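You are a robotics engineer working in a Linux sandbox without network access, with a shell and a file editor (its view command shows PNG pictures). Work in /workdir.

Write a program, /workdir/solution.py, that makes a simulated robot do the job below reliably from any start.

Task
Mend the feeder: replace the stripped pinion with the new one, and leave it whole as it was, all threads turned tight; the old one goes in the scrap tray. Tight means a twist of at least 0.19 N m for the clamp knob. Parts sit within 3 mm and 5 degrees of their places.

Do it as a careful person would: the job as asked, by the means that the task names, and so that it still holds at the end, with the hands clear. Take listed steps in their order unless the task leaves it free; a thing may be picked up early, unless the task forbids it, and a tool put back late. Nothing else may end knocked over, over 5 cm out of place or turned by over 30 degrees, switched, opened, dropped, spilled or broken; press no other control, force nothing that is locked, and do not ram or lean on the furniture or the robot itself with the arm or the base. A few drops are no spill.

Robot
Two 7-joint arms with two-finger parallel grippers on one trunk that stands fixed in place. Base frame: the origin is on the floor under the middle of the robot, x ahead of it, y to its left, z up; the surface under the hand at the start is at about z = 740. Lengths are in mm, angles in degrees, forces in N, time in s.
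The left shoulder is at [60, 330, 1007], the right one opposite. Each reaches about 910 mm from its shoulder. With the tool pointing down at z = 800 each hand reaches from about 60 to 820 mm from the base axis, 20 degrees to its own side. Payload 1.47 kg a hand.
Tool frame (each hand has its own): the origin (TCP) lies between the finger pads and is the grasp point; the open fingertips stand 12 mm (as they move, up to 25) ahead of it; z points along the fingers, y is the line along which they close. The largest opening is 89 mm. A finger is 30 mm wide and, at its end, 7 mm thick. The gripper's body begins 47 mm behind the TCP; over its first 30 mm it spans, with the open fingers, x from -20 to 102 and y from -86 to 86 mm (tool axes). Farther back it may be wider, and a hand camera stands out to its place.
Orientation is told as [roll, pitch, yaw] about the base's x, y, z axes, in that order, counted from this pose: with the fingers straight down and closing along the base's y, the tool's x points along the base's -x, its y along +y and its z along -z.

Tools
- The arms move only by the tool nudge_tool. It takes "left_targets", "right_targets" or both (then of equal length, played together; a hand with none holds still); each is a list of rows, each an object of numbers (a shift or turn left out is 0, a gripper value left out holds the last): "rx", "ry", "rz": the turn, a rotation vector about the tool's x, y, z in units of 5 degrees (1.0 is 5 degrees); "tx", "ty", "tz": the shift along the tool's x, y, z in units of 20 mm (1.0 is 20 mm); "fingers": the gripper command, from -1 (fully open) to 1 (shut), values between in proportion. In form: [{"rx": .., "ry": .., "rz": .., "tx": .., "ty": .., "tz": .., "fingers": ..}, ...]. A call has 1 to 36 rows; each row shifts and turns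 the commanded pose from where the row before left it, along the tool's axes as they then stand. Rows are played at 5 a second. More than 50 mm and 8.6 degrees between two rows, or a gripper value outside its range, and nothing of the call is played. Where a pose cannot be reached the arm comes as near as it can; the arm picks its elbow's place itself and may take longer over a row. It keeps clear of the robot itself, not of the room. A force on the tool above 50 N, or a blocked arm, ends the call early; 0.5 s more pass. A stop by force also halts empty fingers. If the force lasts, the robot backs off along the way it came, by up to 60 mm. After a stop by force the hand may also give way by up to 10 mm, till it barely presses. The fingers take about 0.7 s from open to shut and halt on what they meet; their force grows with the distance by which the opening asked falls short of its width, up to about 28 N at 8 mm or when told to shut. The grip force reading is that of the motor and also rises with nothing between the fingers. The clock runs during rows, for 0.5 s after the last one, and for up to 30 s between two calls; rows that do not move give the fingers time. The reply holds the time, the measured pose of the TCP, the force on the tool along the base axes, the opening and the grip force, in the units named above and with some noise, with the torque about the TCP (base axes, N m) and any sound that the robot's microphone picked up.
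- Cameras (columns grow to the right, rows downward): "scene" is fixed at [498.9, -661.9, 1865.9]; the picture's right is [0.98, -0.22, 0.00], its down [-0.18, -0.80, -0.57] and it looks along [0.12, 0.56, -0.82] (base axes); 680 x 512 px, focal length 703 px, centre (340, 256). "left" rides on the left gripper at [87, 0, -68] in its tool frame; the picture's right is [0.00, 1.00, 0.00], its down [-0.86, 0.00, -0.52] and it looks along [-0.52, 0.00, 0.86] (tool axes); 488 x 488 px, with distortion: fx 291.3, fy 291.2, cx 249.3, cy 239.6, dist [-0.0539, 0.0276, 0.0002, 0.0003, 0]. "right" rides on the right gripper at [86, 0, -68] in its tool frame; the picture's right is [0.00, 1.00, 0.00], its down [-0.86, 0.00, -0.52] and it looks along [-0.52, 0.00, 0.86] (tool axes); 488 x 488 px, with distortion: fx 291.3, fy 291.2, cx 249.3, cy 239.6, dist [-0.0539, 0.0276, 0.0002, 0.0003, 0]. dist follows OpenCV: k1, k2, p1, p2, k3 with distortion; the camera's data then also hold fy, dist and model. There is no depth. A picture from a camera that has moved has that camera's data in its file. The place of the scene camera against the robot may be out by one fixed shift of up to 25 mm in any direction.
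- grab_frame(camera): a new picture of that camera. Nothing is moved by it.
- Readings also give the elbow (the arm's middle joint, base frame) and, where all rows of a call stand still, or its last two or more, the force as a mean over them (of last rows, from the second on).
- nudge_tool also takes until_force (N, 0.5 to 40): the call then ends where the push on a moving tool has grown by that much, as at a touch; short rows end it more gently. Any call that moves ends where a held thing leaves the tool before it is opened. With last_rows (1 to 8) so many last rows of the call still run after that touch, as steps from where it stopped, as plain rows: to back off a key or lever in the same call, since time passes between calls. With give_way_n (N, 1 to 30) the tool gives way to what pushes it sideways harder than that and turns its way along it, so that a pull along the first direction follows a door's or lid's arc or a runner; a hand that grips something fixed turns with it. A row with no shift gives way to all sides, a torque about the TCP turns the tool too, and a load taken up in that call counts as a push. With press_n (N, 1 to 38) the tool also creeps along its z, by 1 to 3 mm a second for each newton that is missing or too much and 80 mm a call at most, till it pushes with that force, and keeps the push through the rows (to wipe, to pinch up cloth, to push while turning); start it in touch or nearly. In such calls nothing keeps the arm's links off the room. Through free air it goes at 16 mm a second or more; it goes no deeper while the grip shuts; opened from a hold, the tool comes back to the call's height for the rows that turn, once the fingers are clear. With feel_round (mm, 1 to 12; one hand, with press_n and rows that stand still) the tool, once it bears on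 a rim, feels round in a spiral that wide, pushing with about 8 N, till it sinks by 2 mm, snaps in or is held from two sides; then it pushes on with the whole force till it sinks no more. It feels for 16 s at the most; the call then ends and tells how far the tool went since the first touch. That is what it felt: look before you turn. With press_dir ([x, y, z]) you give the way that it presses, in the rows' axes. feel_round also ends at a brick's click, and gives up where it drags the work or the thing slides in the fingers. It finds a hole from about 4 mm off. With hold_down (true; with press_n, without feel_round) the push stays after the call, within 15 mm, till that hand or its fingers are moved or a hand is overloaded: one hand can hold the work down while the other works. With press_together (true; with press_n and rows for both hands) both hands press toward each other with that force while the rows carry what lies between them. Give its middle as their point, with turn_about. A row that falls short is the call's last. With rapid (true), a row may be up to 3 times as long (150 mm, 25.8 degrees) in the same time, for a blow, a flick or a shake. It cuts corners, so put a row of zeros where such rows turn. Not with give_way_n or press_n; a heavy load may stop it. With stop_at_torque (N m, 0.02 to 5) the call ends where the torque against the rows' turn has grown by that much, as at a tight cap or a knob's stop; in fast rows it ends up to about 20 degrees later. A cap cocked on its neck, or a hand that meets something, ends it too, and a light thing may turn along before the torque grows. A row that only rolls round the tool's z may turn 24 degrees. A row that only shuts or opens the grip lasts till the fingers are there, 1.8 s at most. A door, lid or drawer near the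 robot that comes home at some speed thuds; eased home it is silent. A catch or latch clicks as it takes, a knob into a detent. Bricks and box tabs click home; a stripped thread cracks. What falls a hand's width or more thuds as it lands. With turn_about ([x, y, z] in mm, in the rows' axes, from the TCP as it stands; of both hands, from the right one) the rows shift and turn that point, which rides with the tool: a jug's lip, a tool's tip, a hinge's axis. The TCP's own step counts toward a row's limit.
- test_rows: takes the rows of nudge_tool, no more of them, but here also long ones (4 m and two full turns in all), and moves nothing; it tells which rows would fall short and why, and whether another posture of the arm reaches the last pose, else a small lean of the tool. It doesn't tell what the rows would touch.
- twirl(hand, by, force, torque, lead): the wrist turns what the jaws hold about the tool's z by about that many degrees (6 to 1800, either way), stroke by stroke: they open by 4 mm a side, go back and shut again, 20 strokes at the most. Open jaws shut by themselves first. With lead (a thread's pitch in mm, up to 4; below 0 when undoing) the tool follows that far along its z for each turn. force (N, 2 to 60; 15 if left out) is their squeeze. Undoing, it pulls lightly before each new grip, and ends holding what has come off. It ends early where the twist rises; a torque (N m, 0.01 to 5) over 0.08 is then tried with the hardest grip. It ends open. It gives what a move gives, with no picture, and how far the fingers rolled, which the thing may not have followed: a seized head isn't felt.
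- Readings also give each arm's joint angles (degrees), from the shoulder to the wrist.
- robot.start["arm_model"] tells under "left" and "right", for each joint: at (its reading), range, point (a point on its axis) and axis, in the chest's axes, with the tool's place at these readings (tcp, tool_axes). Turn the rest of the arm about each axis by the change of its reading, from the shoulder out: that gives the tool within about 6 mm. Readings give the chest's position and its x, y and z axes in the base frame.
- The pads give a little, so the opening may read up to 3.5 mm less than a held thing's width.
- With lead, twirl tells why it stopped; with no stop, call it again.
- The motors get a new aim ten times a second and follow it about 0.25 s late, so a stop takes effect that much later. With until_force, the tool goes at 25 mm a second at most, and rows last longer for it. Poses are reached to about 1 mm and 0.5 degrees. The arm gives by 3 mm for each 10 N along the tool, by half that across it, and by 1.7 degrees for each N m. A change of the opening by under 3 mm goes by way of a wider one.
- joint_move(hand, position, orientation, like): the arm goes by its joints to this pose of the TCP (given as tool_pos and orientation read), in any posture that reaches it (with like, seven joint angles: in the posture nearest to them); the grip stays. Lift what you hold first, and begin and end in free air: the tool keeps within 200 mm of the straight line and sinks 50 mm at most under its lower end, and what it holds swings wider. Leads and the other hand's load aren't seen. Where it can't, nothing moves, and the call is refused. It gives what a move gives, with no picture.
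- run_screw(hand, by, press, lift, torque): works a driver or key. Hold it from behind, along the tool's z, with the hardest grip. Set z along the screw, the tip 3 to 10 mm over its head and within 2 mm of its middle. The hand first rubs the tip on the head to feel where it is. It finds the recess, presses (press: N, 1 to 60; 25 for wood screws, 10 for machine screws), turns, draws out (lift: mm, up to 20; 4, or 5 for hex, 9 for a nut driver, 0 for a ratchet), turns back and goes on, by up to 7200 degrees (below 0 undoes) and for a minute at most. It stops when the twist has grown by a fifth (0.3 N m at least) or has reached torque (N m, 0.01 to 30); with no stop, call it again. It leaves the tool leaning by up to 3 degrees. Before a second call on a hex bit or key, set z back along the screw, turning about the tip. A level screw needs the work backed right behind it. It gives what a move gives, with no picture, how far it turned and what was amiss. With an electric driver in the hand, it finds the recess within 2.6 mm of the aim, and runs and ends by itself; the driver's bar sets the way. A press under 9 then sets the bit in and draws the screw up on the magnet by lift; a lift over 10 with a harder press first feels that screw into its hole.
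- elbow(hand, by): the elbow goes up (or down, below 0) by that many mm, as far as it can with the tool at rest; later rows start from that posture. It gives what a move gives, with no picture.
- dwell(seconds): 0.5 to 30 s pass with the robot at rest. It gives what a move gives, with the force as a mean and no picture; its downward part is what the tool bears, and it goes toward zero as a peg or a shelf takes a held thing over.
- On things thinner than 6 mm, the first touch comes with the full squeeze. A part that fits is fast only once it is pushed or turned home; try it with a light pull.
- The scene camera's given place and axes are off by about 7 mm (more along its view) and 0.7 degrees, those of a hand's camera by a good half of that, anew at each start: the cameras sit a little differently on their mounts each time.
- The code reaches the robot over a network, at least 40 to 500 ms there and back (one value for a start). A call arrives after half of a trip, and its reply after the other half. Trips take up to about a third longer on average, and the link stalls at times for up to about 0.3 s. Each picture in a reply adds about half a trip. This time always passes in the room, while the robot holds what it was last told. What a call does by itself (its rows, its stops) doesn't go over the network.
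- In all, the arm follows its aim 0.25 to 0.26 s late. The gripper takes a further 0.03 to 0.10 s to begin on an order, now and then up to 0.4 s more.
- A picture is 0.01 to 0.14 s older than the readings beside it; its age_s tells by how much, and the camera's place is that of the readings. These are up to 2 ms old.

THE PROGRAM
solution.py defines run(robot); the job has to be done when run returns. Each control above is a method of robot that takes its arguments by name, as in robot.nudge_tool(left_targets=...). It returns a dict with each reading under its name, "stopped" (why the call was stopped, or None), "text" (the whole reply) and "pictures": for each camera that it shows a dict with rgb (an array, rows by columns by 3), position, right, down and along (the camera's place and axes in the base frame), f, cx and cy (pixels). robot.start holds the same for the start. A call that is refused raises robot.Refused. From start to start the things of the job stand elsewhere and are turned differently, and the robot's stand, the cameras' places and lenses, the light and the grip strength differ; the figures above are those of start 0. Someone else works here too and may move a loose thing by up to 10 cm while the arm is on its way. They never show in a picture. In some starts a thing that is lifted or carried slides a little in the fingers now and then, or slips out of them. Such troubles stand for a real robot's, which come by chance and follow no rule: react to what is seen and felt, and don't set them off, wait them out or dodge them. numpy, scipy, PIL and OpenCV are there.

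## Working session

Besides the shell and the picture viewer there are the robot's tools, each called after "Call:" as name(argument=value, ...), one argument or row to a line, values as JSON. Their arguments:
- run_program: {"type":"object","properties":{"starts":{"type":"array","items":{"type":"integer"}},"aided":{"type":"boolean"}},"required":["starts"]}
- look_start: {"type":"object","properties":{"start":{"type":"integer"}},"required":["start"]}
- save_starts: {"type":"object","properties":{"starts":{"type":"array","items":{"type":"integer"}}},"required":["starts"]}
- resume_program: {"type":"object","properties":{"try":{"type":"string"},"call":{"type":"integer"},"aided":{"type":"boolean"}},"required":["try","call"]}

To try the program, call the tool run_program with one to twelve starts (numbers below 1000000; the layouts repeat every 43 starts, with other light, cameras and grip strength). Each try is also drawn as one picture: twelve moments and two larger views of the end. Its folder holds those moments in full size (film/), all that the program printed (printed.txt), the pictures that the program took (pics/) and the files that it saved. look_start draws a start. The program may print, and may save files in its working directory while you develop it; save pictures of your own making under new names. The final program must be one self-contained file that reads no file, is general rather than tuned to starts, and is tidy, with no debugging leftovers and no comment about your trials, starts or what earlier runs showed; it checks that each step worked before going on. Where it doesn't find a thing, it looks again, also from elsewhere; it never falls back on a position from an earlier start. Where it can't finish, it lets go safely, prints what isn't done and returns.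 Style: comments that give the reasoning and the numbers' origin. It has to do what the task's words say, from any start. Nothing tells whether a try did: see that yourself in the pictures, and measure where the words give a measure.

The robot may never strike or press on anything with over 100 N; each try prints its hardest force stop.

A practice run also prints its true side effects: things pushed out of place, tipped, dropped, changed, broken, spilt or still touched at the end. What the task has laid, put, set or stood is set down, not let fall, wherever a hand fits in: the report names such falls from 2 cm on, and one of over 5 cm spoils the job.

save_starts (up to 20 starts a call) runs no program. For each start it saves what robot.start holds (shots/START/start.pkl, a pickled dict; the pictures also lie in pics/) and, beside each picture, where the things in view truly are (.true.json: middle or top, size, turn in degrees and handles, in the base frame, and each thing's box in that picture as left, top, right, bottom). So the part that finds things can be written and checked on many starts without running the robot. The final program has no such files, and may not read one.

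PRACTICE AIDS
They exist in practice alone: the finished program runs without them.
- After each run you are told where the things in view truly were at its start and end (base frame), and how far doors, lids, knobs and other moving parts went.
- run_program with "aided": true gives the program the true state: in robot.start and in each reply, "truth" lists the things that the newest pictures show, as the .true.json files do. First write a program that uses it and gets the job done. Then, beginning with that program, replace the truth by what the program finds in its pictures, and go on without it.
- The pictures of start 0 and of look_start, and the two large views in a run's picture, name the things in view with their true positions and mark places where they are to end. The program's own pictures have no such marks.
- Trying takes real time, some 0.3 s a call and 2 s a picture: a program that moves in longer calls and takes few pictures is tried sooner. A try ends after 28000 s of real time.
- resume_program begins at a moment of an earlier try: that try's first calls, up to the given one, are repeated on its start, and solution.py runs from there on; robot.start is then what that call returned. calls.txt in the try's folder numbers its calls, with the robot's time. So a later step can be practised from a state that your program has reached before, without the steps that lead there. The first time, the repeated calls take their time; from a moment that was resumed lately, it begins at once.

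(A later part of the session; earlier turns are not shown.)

```bash
cd /workdir && cat src/5_bench.py
```

```text
# ---------------------------------------------------------------- getting about

CELL = 5.0
GRID = np.stack(np.meshgrid(np.arange(330, 1000, CELL), np.arange(-560, 560, CELL), [BENCH], indexing="ij"), -1)[:, :, 0]
CLUTTER = 30.0    # nothing loose on the bench is higher
MARGIN = 8.0      # kept to all obstacles on the way; a long move ends up to 4 mm off
PARKED = [-15, -42, 0, 142, 0, 80, -105]      # the joints of a waiting arm, with the elbow straight up


class Workplace:
    """What is known of the bench, and the ways of moving over it and looking at it.

    One arm works at a time while the other waits aside.
    """

    def __init__(self, robot):
        self.link = Link(robot)
        self.arms = [Arm(self.link, side) for side in ("left", "right")]
        self.knobs = [Part("clamp knob", KNOB, "black", 30, (0, 42, 90, 180), ((6.5, 16), (5, 16))) for _ in STUDS]
        self.bridge = Part("gear bridge", BRIDGE, "teal", 180, (0, 90, 180), ((3, 16), (0, 16)))
        self.old, self.new = [Part(name, PINION, colour, 60, (0, 90, 112, 180), ((15, 26), (0, 12)))
                              for name, colour in (("stripped pinion", "beige"), ("new pinion", "orange"))]
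        self.tray = Part("scrap tray", TRAY, "red", 180)
        self.parts = self.knobs + [self.bridge, self.old, self.new, self.tray]
        self.held, self.in_hand = None, None        # the part in the fingers, and its pose in the tool frame
        self.feeder, self.card = None, None
        self.bare = np.zeros(GRID.shape[:2], bool)  # where the bench was empty when last seen
        self.bumps = []                             # where the fingertips have lately met something unseen

    def seat(self, x, z, yaw=0):
        return self.feeder @ Pose([x, 0, z], spin(yaw))

    # ---- obstacles

    def placed(self, *but):
        return [part for part in self.parts if part.known and part not in (*but, self.held)]

    def obstacles(self, *but):
        return ([block for part in self.placed(*but) for block in part.blocks()]
                + [Block(self.feeder, piece) for piece in FRAME if self.feeder]
                + ([Block(self.card, CARD)] if self.card else []) + self.bumps)

    @staticmethod
    def clearance(arm, pose, points, blocks):
        """The least distance to the blocks from the hand and from further points of the tool frame."""
        body, wrist = pose(HAND), arm.wrist(pose)
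        points = np.r_[body, pose(points)]
        gaps = [min(block.distance(points).min(), block.distance(wrist) - 60) for block in blocks]
        return min(gaps + [min(body[:, 2].min(), wrist[2] - 60) - BENCH - 15])

    def path(self, goal):
        """The way to a pose, rising over what lies between.  A part is carried low, where a fall does no harm."""
        arm, blocks = self.arm, self.obstacles()
        start, end = arm.coordinates(), arm.coordinates(goal)
        line = np.linspace(start, end, int(max(norm((end - start)[:2]) / 20, norm((end - start)[3:]) / 7.5)) + 2)
        points = surface(finger_pieces(arm.opening))
        if self.held:
            points = np.r_[points, self.in_hand(self.held.points)]
            line[1:-1, 2] = min(start[2], end[2])
        path = []
        for values in line:
            pose = tool_pose(values[:3], values[6], values[3:6])
            pose = pose.raised(max(0, BENCH + CLUTTER + MARGIN - pose(points)[:, 2].min()))
            while (gap := self.clearance(arm, pose, points, blocks)) < MARGIN:
                pose = pose.raised(max(MARGIN - gap, 4))
            path.append(pose)
        heights = [pose.p[2] for pose in path]
        return [pose.at_height(max(heights[max(k - 1, 0):k + 2])) for k, pose in enumerate(path)] + [goal]

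    def travel(self, goal, within=4):
        """Goes to a pose.  A way that grazes the edge of the arm's reach ends a little off, and is taken up again."""
        for _ in range(3):
            stop = self.arm.move(*self.path(goal))
            if not stop or (stop == OUT_OF_REACH and norm(self.arm.tool.p - goal.p) < within):
                return
            if stop != OUT_OF_REACH:
                break
        raise Trouble(f"the {self.arm.side} arm was stopped: {stop}")

    def park(self):
        """Takes the arm aside.  Its elbow wanders as it works, and is set upright again there."""
        arm = self.arm
        place, yaw = [320, 400 * arm.sign, 1030], 90 * arm.sign
        self.travel(tool_pose(place, yaw), within=80)
        if arm.swivel > 35:
            with contextlib.suppress(Trouble):      # it can also work as it is
                self.link.call("joint_move", hand=arm.side, position=place, orientation=[0, 0, yaw], like=PARKED)

    def use(self, arm):
        if arm is not self.arm:
            self.park()
            self.arm = arm
        if arm.swivel > 60:
            self.park()

    # ---- looking

    def on_grid(self, view, mask):
        """Which cells of the bench a view shows, and a mask's value at each."""
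        hidden = view.draw([self.feeder(box((-82, 82), (-44, 44), (0, 112)))]
                           + (self.held.solid(view.tool @ self.in_hand) if self.held else []), margin=10)
        hidden |= cv2.dilate(view.own.astype(np.uint8), np.ones((15, 15))) > 0
        pixels = view.project(GRID)
        shown = (sample(np.float32(~hidden), pixels) > 0.99) & (norm(GRID - view.camera().p) < 520)
        return shown, sample(np.float32(mask), pixels) > 0.5

    def note_bench(self, view):
        shown, bare = self.on_grid(view, cv2.medianBlur(view.mask("bench").astype(np.uint8), 7))
        self.bare[shown] = bare[shown]

    def look(self):
        view = self.arm.look()
        self.note_bench(view)
        return view

    def look_at(self, point, distance, slanting=False, unlike=()):
        """Takes a picture of a point, from another side than the views given.  None if there is no way."""
        blocks, options = self.obstacles(), []
        earlier = [point - view.camera().p for view in unlike]
        for arm, yaw, pitch, farther, ahead in itertools.product(
                self.arms, range(45, 300, 30), (-18, 0, 20, 40), (0, 50, 100), (0.42, 0.1)):
            # The point is to lie in the part of the picture that the fingers leave free.
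            axes = spin(yaw * arm.sign) @ FINGERS_DOWN @ turn([0, pitch, 0])
            sight = axes @ [-np.sin(ahead), 0, np.cos(ahead)]
            pose = Pose(point - (distance + farther) * sight - axes @ [87, 0, -68], axes)
            if arm.reaches(pose):
                effort = abs(arm.coordinates(pose)[6] - arm.coordinates()[6]) / 3 + 120 * (arm is not self.arm)
                poor = 3 * abs(pitch + 18 * slanting) + farther - 30 * ahead
                ray = point - np.outer(np.arange(25, distance, 10), sight)
                covered = max(0, 18 - min([18] + [block.distance(ray).min() for block in blocks]))
                alike = sum(max(0, 50 - np.degrees(np.arccos(min(sight @ other / norm(other), 1)))) for other in earlier)
                options.append((effort + poor + 15 * covered + 10 * alike, arm, pose))
        fingers = surface(finger_pieces(WIDE))
        for _, arm, pose in sorted(options, key=lambda option: option[0]):
            if (pose(fingers)[:, 2].min() > BENCH + CLUTTER + MARGIN
                    and self.clearance(arm, pose, fingers, blocks) > CLUTTER + MARGIN):
                self.use(arm)
                self.travel(pose, within=30)
                if arm.opening < WIDE - 5:
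                    arm.grip(WIDE)
                return self.look()
        return None

    # ---- the feeder, the cameras and the leaflet

    def whole_feeder(self, pose, wheel_yaw=6):
        """The solids of the whole feeder, lowest first, with their colours."""
        return ([(HOUSING, pose, "green"), (WHEEL, pose @ Pose([AXLE, 0, 0], spin(wheel_yaw)), "brass"),
                 (BRIDGE, pose.raised(POSTS), "teal")]
                + [(KNOB[:1], pose @ Pose([x, 0, CLAMP]), "black") for x in STUDS])

    def spot_feeder(self, view):
        """Tries the feeder's model on each teal patch; the drawings on the leaflet don't match it in size."""
        best = (0.0, None)
        for patch in blobs(view.mask("teal")):
            points = view.on_level(pixels_of(patch), BENCH + CLAMP + 3)
            centre, (length, width), angle = cv2.minAreaRect(points[:, :2].astype(np.float32))
            for yaw, slide in itertools.product(angle + 90 * (width > length) + np.array([0, 180]), (-14, -7, 0, 7, 14)):
                pose = Pose([*centre, BENCH], spin(yaw)) @ Pose([slide, 0, 0])
                covered, shares = view.own, []
                for pieces, place, colour in self.whole_feeder(pose)[::-1]:
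                    shape = view.draw([place(piece) for piece in pieces[:3]]) & ~covered
                    shares.append(np.count_nonzero(shape & view.mask(colour)) / (np.count_nonzero(shape) + 20))
                    covered = covered | shape
                if np.mean(shares) > best[0]:
                    best = (np.mean(shares), pose)
        note("spot", view.name, round(best[0], 2), best[1] and (best[1].p, round(best[1].yaw)))
        return best

    def find_feeder(self):
        """Searches the bench from a height that clears everything on it.  Gives the picture that shows the feeder."""
        self.arm = self.arms[1]
        for x, y in ((590, 0), (620, 200), (620, -200), (440, 150), (440, -150)):
            self.use(self.arms[y < 0])
            self.travel(tool_pose([x, y, 1035], 180 * self.arm.sign), within=30)
            view = self.arm.look()
            score, pose = self.spot_feeder(view)
            if score > 0.55:
                self.feeder = pose
                return view
        raise Trouble("the feeder was not found")

    def calibrate(self, views):
        """Fits the feeder's pose and the errors of the cameras' mounts together.

        An error of a mount turns with the hand and the feeder doesn't, so views at several yaws tell them apart.
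        """
        def scene(values):
            self.arms[0].mount[:], self.arms[1].mount[:] = values[5:11], values[11:]
            self.feeder = Pose(values[:3], spin(values[3]))
            return [(view, *solid) for view in views for solid in self.whole_feeder(self.feeder, values[4])
                    if solid[0] is not BRIDGE]

        start = np.r_[self.feeder.p[:2], BENCH, self.feeder.yaw, 6, self.arms[0].mount, self.arms[1].mount]
        values, shares = fit(scene, start, [20, 20, 1, 5, 5] + 2 * [5, 5, 5, 1, 1, 1], (24, 16, 8, 4, 2, 2))
        scene(values)
        note("calibrate", values, shares.reshape(-1, 4).mean(0))
        for view in views:
            view.find_hand()
        if shares.mean() < 0.35:
            raise Trouble("the feeder does not match its model")

    def find_card(self, views):
        """The leaflet's foot is the straight line, 420 mm long, with bare bench before it and paper behind it."""
        bare, paper = [np.any([np.logical_and(*self.on_grid(view, view.mask(colour))) for view in views], axis=0)
                       for colour in ("bench", "paper")]
        paper &= ~bare
        offsets = np.stack(np.meshgrid(*2 * [CELL * np.arange(-48, 49)], indexing="ij"), -1)
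        best = 100      # cells: a stretch of about 80 mm
        for yaw in np.arange(-60, 60, 1.5):
            depth, along = np.moveaxis(offsets @ spin(yaw)[:2, :2], -1, 0)
            behind = (depth >= 0) & (depth < 30) & (abs(along) < 210)
            around = (depth > -30) & (depth < 10) & (abs(along) < 235) & ~behind
            score = (cv2.filter2D(np.float32(paper), -1, np.float32(behind) - 2 * around, borderType=cv2.BORDER_CONSTANT)
                     - cv2.filter2D(np.float32(bare), -1, np.float32(behind), borderType=cv2.BORDER_CONSTANT))
            if score.max() > best:
                best = score.max()
                self.card = Pose(GRID.reshape(-1, 3)[score.argmax()], spin(yaw)) @ CARD_LEAN
        note("card", best, self.card and (self.card.p, round(self.card.yaw)))

    def survey(self):
        views = [self.find_feeder()]
        self.find_card(views)
        for arm in self.arms:
            self.use(arm)
            for x, y, z, yaw, lean in ((-30, 70, 240, 90, 0), (0, 25, 160, 90, 0), (-25, 25, 160, 180, 0),
                                       (0, 10, 175, 270, 0), (-20, 20, 160, 135, 25), (-10, 30, 160, 45, 0)):
                outward = (self.feeder.p - arm.shoulder) * [1, 1, 0]
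                outward /= norm(outward)
                pose = tool_pose(self.feeder.p + [x, y * arm.sign, z], yaw * arm.sign, lean * np.cross(outward, UP))
                while arm.stretch(pose) > 0.965:
                    pose = pose.shifted(-5 * outward)
                self.travel(pose, within=30)
                views.append(arm.look())
            self.calibrate(views)
            self.find_card(views)
        for view in views:
            self.note_bench(view)
        seats = [self.seat(x, CLAMP) for x in STUDS] + [self.seat(0, POSTS), self.seat(SHAFT, DECK, 30)]
        for part, seat in zip(self.knobs + [self.bridge, self.old], seats):
            part.pose, part.seat, part.known = seat, seat, True
        self.new.seat = self.old.seat
        for part in (self.tray, self.new):
            self.find(part, views)

    # ---- loose parts

    def sightings(self, part, view, near):
        """Patches of the part's colour and about its size, each with its place, the nearest first."""
        others = [piece for other in self.placed(part) if other.pieces is part.pieces for piece in other.solid()]
        mask = view.mask(part.colour) & ~view.draw(others, margin=2)
        if part is self.old:      # only its paleness tells it from the brass wheel
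            mask &= view.mask("pale") | ~view.draw([self.seat(AXLE, 0)(prism(circle(36), DECK, 70))], margin=2)
        found, plain = [], has_colour(view.smooth, part.colour, -1)
        for patch in blobs(mask):
            pixel, camera = pixels_of(patch).mean(0), view.camera()
            place = view.on_level(pixel, BENCH + DECK + 15)
            if (abs(self.feeder.inverse()(place)[:2]) > (85, 45)).any():
                place = view.on_level(pixel, BENCH + 12)
            area = np.count_nonzero(patch) * (camera.inverse()(place)[2] / view.focal[0]) ** 2
            printed = self.card and Block(self.card, CARD).distance(np.linspace(camera.p, place, 60)).min() < 0
            if (0.2 < area / part.size[:2].prod() < 2.2 and plain[patch].mean() > 0.2 and not printed
                    and place[0] > 300 and abs(place[1]) < 600):
                found.append((place, patch))
        return sorted(found, key=lambda sighting: norm(sighting[0] - near))

    def level_under(self, place):
        if (abs(self.feeder.inverse()(place)[:2]) < (79, 42)).all():
            return self.feeder.p[2] + DECK
        return BENCH + 4 * self.in_tray(place)

    def in_tray(self, place):
        return self.tray.known and (abs(self.tray.pose.inverse()(place)) < (51, 46, 30)).all()

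    def examine(self, part, place):
        """Looks closely at what may be the part, from two sides or, in doubt, more.  Tells whether it is.

        Slanting views show best which way up it is.
        """
        views, sighted, results = [], [], []
        while len(views) < 4 and (view := self.look_at(place, 150 + 0.55 * part.size[0], True, views)):
            views.append(view)
            found = self.sightings(part, view, place)
            if found and norm((found[0][0] - place)[:2]) < 60:
                sighted.append((view, found[0][1]))
                groups = [(other, sighted[-1]) for other in sighted[:-1]] + [sighted] * (len(sighted) > 2)
                results += [recognise(part, *zip(*group), self.level_under) for group in groups]
                results = sorted((r for r in results if r[0] > 0.5), key=lambda r: r[0] + min(r[1], 0.15))
                place = results[-1][2](part.middle) if results else found[0][0]
            if not sighted or (results and results[-1][0] > 0.72 and results[-1][1] > 0.08):
                break
        if results:
            pose = results[-1][2]
            if part is self.bridge:      # its ends look alike; most likely it has turned the shorter way
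                pose = max(part.alike(pose), key=lambda alike: alike.R[:, 0] @ part.pose.R[:, 0])
            part.pose = with_bore_aligned(pose, views) if part.pieces is PINION and pose.tilt < 8 else pose
            part.known = True
            audit("found", part)
        return part.known

    def find(self, part, views=()):
        """Finds a part: in the pictures given, then where it last was, then ever farther from there."""
        part.known = False
        last = np.r_[(part.pose or self.feeder).p[:2], BENCH]
        spots = ([self.feeder([x, y, 0]) for x, y in ((0, 70), (0, -70), (110, 0), (-110, 0))]
                 + [np.array([x, y, BENCH]) for x in (400, 580, 760) for y in range(-400, 401, 200)])
        spots = [last] + sorted(spots, key=lambda spot: norm(spot - last))
        looks = itertools.chain(((view, last) for view in views), ((self.look_at(spot, 300), spot) for spot in spots))
        tried = []
        for view, spot in looks:
            for place, _ in self.sightings(part, view, spot) if view else []:
                if norm(place - spot) < 180 + part.size[0] and sum(norm(place - other) < 30 for other in tried) < 2:
                    tried.append(place)
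                    if self.examine(part, place):
                        return
        raise Trouble(f"the {part.name} was not found")

    def confirm(self, part, view):
        """Checks in one picture that a part is where it is thought to be, and corrects that a little."""
        pose, share = refine(part, part.pose, [view], (3, 3, 0, 0, 0, 5))
        note("confirm", part.name, view.name, round(share, 2), pose.p - part.pose.p)
        shape = view.draw(part.solid()) & ~view.own
        filled = np.count_nonzero(shape & view.mask(part.colour)) / (np.count_nonzero(shape) + 1)
        outlined = share > (0.35 if part is self.old else 0.55) and norm(pose.p - part.pose.p) < 6
        if outlined:
            part.pose = pose
        part.known = outlined or filled > 0.85      # in deep shade the outline is faint
        audit("confirmed", part)
        return part.known
```

```bash
cd /workdir && sed -n 1,380p src/6_job.py
```

```text
# ---------------------------------------------------------------- handling

HOVER = 45.0      # from this far above its grip the camera sees a part past the fingertips
PLAY = 13.0       # the fingers open by this much more than a part's width


class Handling(Workplace):
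    """Taking parts, carrying them and setting them down."""

    def free_spots(self, part, near):
        """Places on the bench with room round them for the fingers, in easy reach of both arms; nearest first."""
        room = cv2.distanceTransform(np.pad(self.bare, 1).astype(np.uint8), cv2.DIST_L2, 5)[1:-1, 1:-1] * CELL
        for block in self.obstacles(part):
            room = np.minimum(room, block.distance(GRID + 5 * UP))
        reach = np.max([norm((GRID - arm.shoulder)[..., :2]) for arm in self.arms], axis=0)
        cramped = np.maximum(0, part.size[0] / 2 + 40 - room)
        cost = norm((GRID - near)[..., :2]) + 8 * cramped + 6 * np.maximum(0, reach - 660)
        cost[room < 30] = np.inf
        spots = []
        while len(spots) < 6 and np.isfinite(cost.min()):
            spots.append(GRID.reshape(-1, 3)[cost.argmin()])
            cost[norm(GRID - spots[-1]) < 35] = np.inf
        return spots, room

    def bench_goals(self, part):
        """A function that lists, for given axes of the part, poses on the bench that differ from them in yaw."""
        spots, room = self.free_spots(part, part.pose.p)

        def goals(axes):
            for rank, spot in enumerate(spots):
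                for yaw in range(0, 360, 30):
                    pose = part.resting(spot, spin(yaw) @ axes)
                    cells = (pose(part.points) - GRID[0, 0])[None, :, 1::-1] / CELL
                    gap = sample(np.float32(room), cells).min()
                    if gap > 12:
                        yield 25 * rank + 4 * max(0, 35 - gap), pose
        return goals

    def usable(self, arm, pose, width, blocks):
        """The room that the open hand has on its way straight down to a pose; below 0 if it can't get there."""
        if not (arm.reaches(pose) and arm.reaches(pose.at_height(max(pose.p[2] + 20, BENCH + 130)))):
            return -1
        fingers = surface(finger_pieces(width + PLAY))
        return min(self.clearance(arm, pose.raised(up), fingers, blocks) for up in (0, 20, 45, 80)) - 1.5

    def plan(self, part, grips, goals):
        """Chooses arm, grip and goal for moving a part.  None if no grip serves at both ends.

        grips lists (cost, yaw, pitch, aside); goals(yaw) lists (cost, pose of the part).
        """
        blocks, best = self.obstacles(part), (np.inf, None)

        def strain(arm, pose):
            return 600 * max(0, arm.stretch(pose) - 0.88)

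        for cost, yaw, pitch, aside in sorted(grips):
            if cost >= best[0]:
                break
            tool, width = part.grip(yaw, pitch, aside)
            grip = part.pose.inverse() @ tool
            for arm in self.arms:
                gap = self.usable(arm, tool, width, blocks)
                wound = arm.coordinates(tool)[6]
                base = (cost + strain(arm, tool) + 20 * max(0, 5 - gap) + 20 * (arm is not self.arm)
                        + abs(abs(wound) - 120) / 10)
                if gap < 0 or base >= best[0]:
                    continue
                ends = [(base + extra + strain(arm, goal @ grip) + abs(arm.coordinates(goal @ grip)[6] - wound) / 5, goal)
                        for extra, goal in goals(arm, grip, yaw)]
                for total, goal in sorted(ends, key=lambda end: end[0]):
                    if total < best[0] and (gap := self.usable(arm, goal @ grip, width, blocks)) >= 0:
                        total += 20 * max(0, 5 - gap)
                        if total < best[0]:
                            best = (total, (arm, grip, width, goal))
        if best[1]: note("plan", part.name, round(best[0]), best[1][0].side, best[1][0].coordinates(part.pose @ best[1][1]), best[1][0].coordinates(best[1][3] @ best[1][1]))
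        return best[1]

    @staticmethod
    def any_grips(part):
        """Straight grips first; leaning ones reach farther, shifted ones get at a part beside a wall."""
        yaws = [(0, yaw) for yaw in part.grip_yaws()]
        if part.round:      # gripped any other way it may turn in the fingers, but it comes along
            yaws += [(150 if angle % 90 else 60, yaws[0][1] + angle) for angle in range(15, 360, 15)]
        shift = 8 if part.round else 33
        return [(cost + 4 * abs(pitch) + 8 * abs(aside), yaw, pitch, aside) for cost, yaw in yaws
                for pitch, aside in [(0, shift), (0, -shift), (-15, 0), (25, 10)] + [(p, 0) for p in range(0, 51, 10)]]

    def lower(self, part, pose):
        """Brings the open fingers down round a part, ready to stop at a touch."""
        arm = self.arm
        for stage, within in ((pose.raised(16), 1.2), (pose, 0.6)):
            if arm.move(stage, step=5, until_force=6):
                self.bumps += [Block(arm.tool, box((-12, 12), (side * (arm.opening / 2 + 4),), (TIP, TIP + 8)))
                               for side in (-1, 1)]
                part.known = False
                raise Trouble(f"the fingers met something on their way down to the {part.name}")
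            arm.settle(stage, within)

    def take(self, part, arm, grip, width):
        self.use(arm)
        self.travel(self.above(part.pose @ grip))
        arm.grip(width + PLAY)
        view = self.look()
        if not (part.near_seat(1) or self.confirm(part, view)):
            raise Trouble(f"the {part.name} is no longer where it was")
        self.lower(part, part.pose @ grip)
        arm.grip(0)
        self.hold(part)
        if not -5 < arm.opening - width < 3:
            raise Trouble(f"the grip on the {part.name} reads {arm.opening} mm, not {width:.0f}")
        self.lift()

    def above(self, pose):
        """The pose raised for a look, as far as the arm reaches."""
        return next((pose.raised(up) for up in np.arange(HOVER, 20, -5) if self.arm.reaches(pose.raised(up))), pose.raised(20))

    def hold(self, part):
        self.held, self.in_hand = part, self.arm.tool.inverse() @ part.pose
        self.in_hand.p[1] -= self.in_hand(part.middle)[1]      # the fingers have centred it
        self.bumps.clear()

    def lift(self):
        """Draws the held part straight up, clear of any stud or shaft, without forcing it."""
        top = self.arm.tool.raised(28)
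        for _ in range(4):
            if self.arm.move(self.arm.tool.at_height(top.p[2]), step=4, until_force=12, give_way_n=3) in (None, OUT_OF_REACH):
                return
        part = self.held
        self.release()
        raise Trouble(f"the {part.name} does not come free")

    def carry(self, goal):
        """Brings the held part over its goal and sees whether it has slid in the fingers."""
        part, arm = self.held, self.arm
        self.travel(self.above(goal @ self.in_hand.inverse()))
        view = self.look()
        pose, share = refine(part, arm.tool @ self.in_hand, [view], (3, 0, 3, 0, 3, 10), (16, 8, 4, 2), arm.tool.R)
        audit_hand(self, view, pose, share)
        slide = self.in_hand.inverse() @ arm.tool.inverse() @ pose
        # Less than 2 mm is within the error of one picture, and the stripped pinion is too unlike its model.
        if share > 0.5 and part is not self.old and max(norm(slide(part.middle) - part.middle), norm(turn_of(slide.R)) / 1.5) > 2:
            self.in_hand = arm.tool.inverse() @ pose
        return view

    def release(self):
        part, arm = self.held, self.arm
        part.pose, part.known, self.held = arm.tool @ self.in_hand, False, None
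        arm.grip(min(arm.opening + PLAY, WIDE))
        arm.move(arm.tool.raised(15), step=5)
        arm.move(self.above(arm.tool.raised(-15)))

    def set_down(self, goal):
        """Lowers the held part till it bears, and only then lets go."""
        part, arm = self.held, self.arm
        target = goal @ self.in_hand.inverse()
        touched = (arm.move(target.raised(9), step=5, until_force=3.5)
                   or arm.move(target.raised(-9), step=1.5, until_force=3))
        gap = arm.tool.p[2] - target.p[2]
        note("set down", part.name, round(gap, 1))
        if not touched or gap > 14:
            raise Trouble(f"the {part.name} did not come to rest where it should")
        self.release()
        part.pose = part.resting(part.pose(part.middle), goal.R, part.bottom(goal))
        part.known = abs(gap) < 2.5 and self.confirm(part, self.look())

    def shift(self, part, plan):
        *how, goal = plan
        self.take(part, *how)
        self.carry(goal)
        self.set_down(goal)

    def set_aside(self, part):
        """Moves a part, the same way up, to open bench."""
        goals = self.bench_goals(part)
        axes = part.pose.R
        if not part.round:      # lay it level
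            axes = turn(np.degrees(np.arcsin(axes[2, 0])) * spin(part.pose.yaw)[:, 1]) @ axes

        def handy(arm, grip, yaw):
            """One that lies on its side is best left with its top towards the robot, for righting."""
            lying = part.round and 8 < part.pose.tilt < 172
            return [(cost + 3 * lying * abs(heading(-pose.R[:, 2])), pose) for cost, pose in goals(axes)]

        if plan := self.plan(part, self.any_grips(part), handy):
            self.shift(part, plan)
        else:
            self.draw_out(part)

    def draw_out(self, part):
        """Draws a part that the fingers can't get round away from the walls, with the shut fingertips on top of it."""
        middle, top = part.pose(part.middle), part.pose(part.corners)[:, 2].max()
        walls = self.obstacles(part, self.old)      # the old pinion can be pushed along
        self.bumps.clear()
        blocks = self.obstacles(part)
        ways = [way for length in (6, 12, 20) for way in np.c_[circle(length), np.zeros(24)]
                if self.level_under(middle + way * (1 + 5 / length)) == self.level_under(middle)]
        way = min(ways, key=lambda way: sum(np.exp(-wall.distance(middle + way) / 15) for wall in walls), default=0 * UP)
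        poses = [tool_pose(middle + ahead * way, yaw).at_height(top + TIP) for ahead in (0, 0.3) for yaw in range(0, 360, 15)]
        room, arm, pose = max(((min(self.usable(arm, pose, -PLAY, blocks), 2), arm, pose)
                               for pose in poses for arm in self.arms), key=lambda option: option[0])
        part.known = False
        if room < 0 or not ways or part.near_seat(9):
            raise Trouble(f"the hands can't get at the {part.name}")
        self.use(arm)
        self.travel(self.above(pose))
        arm.grip(0)
        if arm.move(pose.raised(8), step=5, until_force=4) or arm.move(pose.raised(-6), step=1.5, until_force=3):
            arm.move(arm.tool.shifted(way), step=2, press_n=3)
        arm.move(self.above(arm.tool), step=10)
        arm.grip(WIDE)
        for thing in (self.tray, self.old):      # these may have come along
            if self.in_tray(middle) and self.in_tray(thing.pose.p):
                self.find(thing)

    def righting(self, part):
        """A plan that tips a fallen part by one face towards upright; it drops through the last few degrees itself.

        About the line of closing, the bench lets the hand swing from 52 degrees on
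        one side to 28 on the camera's; across that line, by 58 degrees.
        """
        goals, pose = self.bench_goals(part), part.pose
        swing = min(pose.tilt, 80) if part.round else 58 if pose.tilt > 135 else 40
        yaws = part.grip_yaws()[:1 if part.round and pose.tilt < 172 else None]

        def tipped(arm, grip, yaw):
            axis = -spin(yaw)[:, 1] if part.round else spin(yaw)[:, 0]
            if pose.tilt < 172 and np.cross(pose.R[:, 2], UP) @ axis < 0:
                axis = -axis
            return goals(turn(swing * axis) @ pose.R)

        return self.plan(part, [(abs(wrap(yaw - 180)), yaw, max(0, swing - 28) * part.round, 0) for yaw in yaws], tipped)

    def put_by(self):
        """Sets the held part on open bench, as it is held."""
        arm, part, grip, blocks = self.arm, self.held, self.in_hand.inverse(), self.obstacles()
        goals = [(cost + abs(arm.coordinates(goal @ grip)[6] - arm.coordinates()[6]) / 5, goal)
                 for cost, goal in self.bench_goals(part)(part.pose.R)]
        for _, goal in sorted(goals, key=lambda option: option[0]):
            if self.usable(arm, goal @ grip, arm.opening, blocks) >= 0:
                self.carry(goal)
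                return self.set_down(goal)
        raise Trouble(f"there is no room to set the {part.name} down")

    def recover(self):
        """Gets the hand free and empty after a step has failed."""
        arm, part = self.arm, self.held
        if part:
            part.pose, part.known = arm.tool @ self.in_hand, False
        if part and arm.opening > 4:
            self.lift()
            self.put_by()
            part.known = False
            return
        self.held = None
        if arm.read("grip_force") > 5:
            arm.grip(arm.opening + PLAY)
        arm.move(arm.tool.raised(40), step=5, until_force=15)
        arm.rest(2)       # what has fallen comes to rest

    def persist(self, step, part):
        """Repeats a step till it says that it is done, clearing up after each mishap."""
        mishaps, unsettled = [], False
        for _ in range(30):
            try:
                if unsettled:
                    self.recover()
                    unsettled = False
                for thing in (self.tray, part):
                    if not thing.known:
                        self.find(thing)
                if step(part):
                    return self.bumps.clear()
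            except Trouble as trouble:
                print(f"Trying again: {trouble}.")
                mishaps.append(str(trouble))
                unsettled = True
                if len(mishaps) > 9 or sum("not found" in mishap for mishap in mishaps) > 1:
                    raise
        raise Trouble("it did not come to an end")


# ---------------------------------------------------------------- the job

PITCH = 1.0       # of the M6 studs
TIGHT = 0.33      # N m: well over the 0.19 asked for, as the wrist's reading is good to about 0.05
KNOB_GRIP = 11 + TIP     # from a knob's seat up to the TCP, when the turning fingertips pass 2 mm over the bridge's ribs


class Job(Handling):
    """The steps.  Each does one move towards its end and tells whether that end is reached."""

    def on_feeder(self, part):
        return Block(self.feeder, box((-85, 85), (-48, 48), (35, 150))).distance(part.pose(part.points)).min() < 0

    def seated(self, part):
        """Looks whether a part sits on its seat.  Its studs or shaft leave it only the height to be wrong in."""
        seat = Pose(part.seat.p, spin(part.pose.yaw))
        pose, share = refine(part, seat, [self.look()], (0, 0, 5, 0, 0, 5) if part.round else (1, 1, 5, 0, 0, 5))
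        note("seated", part.name, round(share, 2), pose.p - seat.p)
        part.pose, part.known = seat, share > 0.45 and norm(pose.p - seat.p) < 2.2
        audit("seated", part)
        return part.known

    def reach_knob(self, knob):
        """Puts the open fingers of the nearer hand round a knob on its stud."""
        place = knob.seat.raised(KNOB_GRIP).p
        self.use(min(self.arms, key=lambda arm: arm.stretch(tool_pose(place, 0)) - 0.02 * (arm is self.arm)))
        pose = tool_pose(place, 120 * self.arm.sign)
        self.travel(self.above(pose))
        self.arm.grip(26 + PLAY)
        self.lower(knob, pose)

    def twirl(self, knob, by, **options):
        """Centres the hand on the stud again, high enough for the way down, and turns.  Tells why that stopped."""
        arm = self.arm
        place = knob.seat.raised(KNOB_GRIP + max(0, by / 360 * PITCH - 0.5)).p
        arm.settle(tool_pose(place, arm.coordinates()[6]), 0.6)
        reply = self.link.call("twirl", hand=arm.side, by=by, force=30, lead=float(np.sign(by) * PITCH), **options)
        note("twirl", by, reply["stopped"], reply.get("fingers rolled"), arm.tool.p)
        return reply["stopped"] or ""

    def unscrew(self, knob):
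        """Turns a knob off its stud, some 6.5 turns, and sets it on the bench.

        Each call starts at the same height, so that the knob rises into a deep grip.
        """
        self.reach_knob(knob)
        arm, stop = self.arm, ""
        for _ in range(6):
            if "come off" not in stop and "hold nothing" not in stop:
                stop = self.twirl(knob, -850)
        if "come off" not in stop:
            knob.known = False
            raise Trouble(f"the clamp knob did not come off ({stop or 'it turns on and on'})")
        arm.grip(0)
        knob.pose = Pose(arm.tool([0, 0, TIP + 7]), spin(arm.tool.yaw))
        self.hold(knob)
        self.lift()
        self.put_by()

    def remove(self, part):
        """Gets a knob or the bridge off the feeder."""
        if not self.on_feeder(part):
            return True
        if part in self.knobs and part.near_seat(9):
            self.unscrew(part)
        else:
            self.set_aside(part)
        return False

    def scrap(self, part):
        """Gets the old pinion into the tray."""
        if self.in_tray(part.pose(part.middle)):
            return True
        goals = [(0, part.resting(self.tray.pose.p, spin(yaw) @ part.pose.R, BENCH + 4)) for yaw in range(0, 360, 30)]
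        plan = self.plan(part, [grip for grip in self.any_grips(part) if grip[2] <= 20], lambda *_: goals)
        if not plan:      # no one arm reaches both: hand it over by way of the bench
            self.set_aside(part)
            return False
        *how, goal = plan
        self.take(part, *how)
        if not self.confirm(self.tray, self.carry(goal)):
            raise Trouble("the scrap tray is no longer where it was")
        self.set_down(goal)
        return False

    def fetch(self, part, seat):
        """Brings a part over a seat in a straight grip, and gives the seat turned to suit that grip.

        Where the part first has to be righted or moved into the open, does one such move and gives None.
        """
        def goals(arm, grip, _):
            """The bridge is best put back as it was; a knob needs the wrist wound back, ready for its first turn."""
            return [(300 * k * (part is self.bridge), goal) for k, goal in enumerate(part.alike(seat))
                    if part not in self.knobs or arm.coordinates(goal @ grip)[6] > 170 * arm.sign + 85]

        on_bench, standing = abs(part.bottom() - BENCH) < 1.5, part.pose.tilt <= 8
        if on_bench and standing and (plan := self.plan(part, [(0, yaw, 0, 0) for yaw in part.grip_yaws()], goals)):
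            *how, goal = plan
            self.take(part, *how)
```

```bash
cd /workdir && sed -n '381,$p' src/6_job.py; cat dev/build.sh dev/x_drop.py dev/rec.sh
```

```text
            self.carry(goal)
            if self.in_hand.tilt < 175:
                raise Trouble(f"the {part.name} has tipped in the fingers")
            return min(part.alike(goal), key=lambda pose: abs(wrap(pose.yaw - (self.arm.tool @ self.in_hand).yaw)))
        if on_bench and not standing and (plan := self.righting(part)):
            self.shift(part, plan)
        else:
            self.set_aside(part)
        part.known &= on_bench and standing      # one picture doesn't show which way up it is
        return None

    def offer(self, target, height):
        """Holds the part just over the tips that are to enter it, at a height over its seat."""
        if self.arm.move(target.raised(height + 4), step=4, until_force=4):
            raise Trouble(f"the {self.held.name} met something above its seat")
        self.arm.settle(target.raised(height + 2.5), 0.4)

    def sink(self, target, force=10):
        """Lowers the part, letting the studs guide it.  Gives the height over its seat at which it stops."""
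        arm = self.arm
        arm.move(arm.tool.at_height(target.p[2] - 5), step=1.5, until_force=force, give_way_n=2)
        note("sink", arm.tool.p - target.p, arm.read("contact_force"))
        return arm.tool.p[2] - target.p[2]

    def feel_round(self):
        stop = self.arm.play([{}] * 3, press_n=8, feel_round=4)
        note("feel", stop and stop[30:80], self.arm.tool.p)

    def install(self, part):
        """Puts the new pinion on its shaft or the bridge on its studs."""
        if part.near_seat(2.5):
            return True
        if not (goal := self.fetch(part, part.seat)):
            return False
        depth = 24 if part is self.new else 14      # from the tips of shaft or studs down to the seat
        arm, target = self.arm, goal @ self.in_hand.inverse()
        self.offer(target, depth)
        height = self.sink(target)
        if height > depth - 4:
            self.feel_round()
            height = self.sink(target)
        # Past the shaft's round tip, the hexagon and then the teeth may have to be turned into line.
        for angle in (0, 4, -4, 10, -10, 17, -17, 24, 30, 36) if part is self.new else (0, 0):
            if 2.5 < height <= depth - 4:
                arm.move((goal @ Pose(R=spin(angle)) @ self.in_hand.inverse()).raised(height + 2), step=2)
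                height = self.sink(target)
        if height > 2.5:
            raise Trouble(f"the {part.name} stops {height:.0f} mm above its seat")
        self.release()
        return self.seated(part)

    def start_thread(self, goal):
        """Sets the held knob on its stud, gives it its first turn without letting go, and tries it with a pull."""
        arm, knob, grip = self.arm, self.held, self.in_hand.inverse()

        def turned(pose, angles):
            return [pose @ Pose(R=spin(-angle)) @ grip for angle in angles]

        for attempt in range(3):
            self.offer(goal @ grip, 1)
            self.sink(goal @ grip, 5)
            if attempt:
                self.feel_round()
            arm.move(*turned(Pose((arm.tool @ self.in_hand).p, goal.R), np.arange(7.5, 211, 7.5)), press_n=5, give_way_n=3)
            note("first turn", arm.tool.p - (goal @ grip).p, arm.read("contact_force"))
            low = arm.tool
            arm.move(low.raised(10), step=1, until_force=10)
            if arm.tool.p[2] < low.p[2] + 2.5:
                knob.pose, self.held = goal, None
                arm.grip(26 + PLAY)
                return
            arm.move(*turned(goal.raised(6), (140, 70, 0)))
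        raise Trouble("the clamp knob's thread did not take")

    def screw_on(self, knob):
        """Gets a knob onto its stud and turns it tight."""
        if knob.near_seat(9):
            self.reach_knob(knob)
        elif goal := self.fetch(knob, knob.seat.raised(6)):
            self.start_thread(goal)
        else:
            return False
        stop, turns = "", 0
        while not stop and turns < 12:
            stop = self.twirl(knob, 540, torque=TIGHT)
            turns += self.link.readings["fingers rolled"] / 360
        slipping = re.search(r"at about ([\d.]+) N m", stop)      # a weak grip may slip when it is tight enough
        tight = "rose to the torque" in stop or (slipping and float(slipping[1]) > 0.25)
        self.arm.grip(26 + PLAY)
        self.arm.move(self.above(self.arm.tool), step=10)
        if (self.seated(knob) or turns > 5) and tight:
            knob.known = True
            return True
        if tight:
            self.unscrew(knob)
            raise Trouble("the clamp knob bound before it was down")
        raise Trouble(f"the clamp knob is not tight ({stop or 'it turns freely'})")

    def check_tray(self):
        """The tray and the old pinion are all that is still loose: sees that nobody has parted them."""
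        if view := self.look_at(self.tray.pose.p + 12 * UP, 250):
            self.confirm(self.tray, view)
            self.confirm(self.old, view)
        self.persist(self.scrap, self.old)

    def steps(self):
        return [("finding the feeder, the new pinion and the tray", self.survey),
                ("taking the first knob off", self.persist, self.remove, self.knobs[1]),
                ("taking the second knob off", self.persist, self.remove, self.knobs[0]),
                ("taking the bridge off", self.persist, self.remove, self.bridge),
                ("putting the old pinion in the tray", self.persist, self.scrap, self.old),
                ("fitting the new pinion", self.persist, self.install, self.new),
                ("putting the bridge back", self.persist, self.install, self.bridge),
                ("tightening the first knob", self.persist, self.screw_on, self.knobs[0]),
                ("tightening the second knob", self.persist, self.screw_on, self.knobs[1]),
                ("a last look at the tray", self.check_tray),
                ("moving the hands clear", self.park)]

    def give_up(self):
        """Leaves nothing in the hand and gets it out of the way."""
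        try:
            self.recover()
        except Trouble:
            if self.held:      # then it goes on whatever is under it
                self.arm.move(self.arm.tool.at_height(BENCH + TIP), step=3, until_force=3)
                self.release()
        self.park()


def run(robot):
    job = Job(robot)
    steps = job.steps()
    try:
        while steps:
            _, step, *arguments = steps[0]
            checkpoint(job, steps)
            step(*arguments)
            steps.pop(0)
        print("The feeder is mended.")
    except Trouble as trouble:
        print(f"Stopped because {trouble}. Not done: {'; '.join(step[0] for step in steps)}.")
        try:
            job.give_up()
        except Trouble as further:
            print(f"The hand may not be clear: {further}.")
# build.sh [experiment.py|""] [state.pkl]
cd /workdir; cat src/*.py $1 dev/debug.py > solution.py
[ -n "$2" ] && python3 -c "import sys,zlib,base64;print('STATE =',base64.b64encode(zlib.compress(open('$2','rb').read())))" >> solution.py
python3 -m py_compile solution.py

# practice only: lets go of the part at a random moment of a carry
P_DROP = 0.4
def experiment(job, steps):
    rng = np.random.default_rng(int(abs(job.link.robot.start['left_tool_pos'][0] * 1000 + job.link.robot.start['right_tool_pos'][1] * 10)) + globals().get('SEED', 0))
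    plain_travel, plain_play = job.travel, Arm.play
    st = dict(on=False, last=False)
    def play(arm, rows, **o):
        if not st['on']: return plain_play(arm, rows, **o)
        st['on'] = False
        k = int(rng.integers(0, len(rows)))
        rows = [dict(r) for r in rows[:k + 2]]; rows[k]['fingers'] = float(1 - 2 * (arm.opening + 6) / WIDE)
        note('INJECT drop', job.held.name, 'row', k)
        plain_play(arm, rows, **o); arm.grip(0)
        note('   dropped near', arm.tool.p)
        raise Trouble('a part slipped out of the fingers (injected)')
    def travel(goal, *a, **k):
        if job.held:
            st['on'] = bool(rng.random() < (P_DROP if st.get('step') != len(steps) else 0.05)); st['step'] = len(steps)
        return plain_travel(goal, *a, **k)
    Arm.play = play; job.travel = travel
    return steps
# rec.sh run start... : the recoveries in short
r=$1; shift
for s in "$@"; do echo == $s; sed -n '/first knob off/,$p' /workdir/runs/${r}_start$s/log.txt | grep 'INJECT\|dropped\|found\|plan\|PRINT\|EVENT\|Error\|rake' | grep -v 'injected' | sed 's/  */ /g; s/\.0\([],]\)/\1/g; s/^\[\([0-9]*\) [0-9]*s\]/\1/; s/clamp \|gear \|stripped //' | cut -c1-170; done
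```

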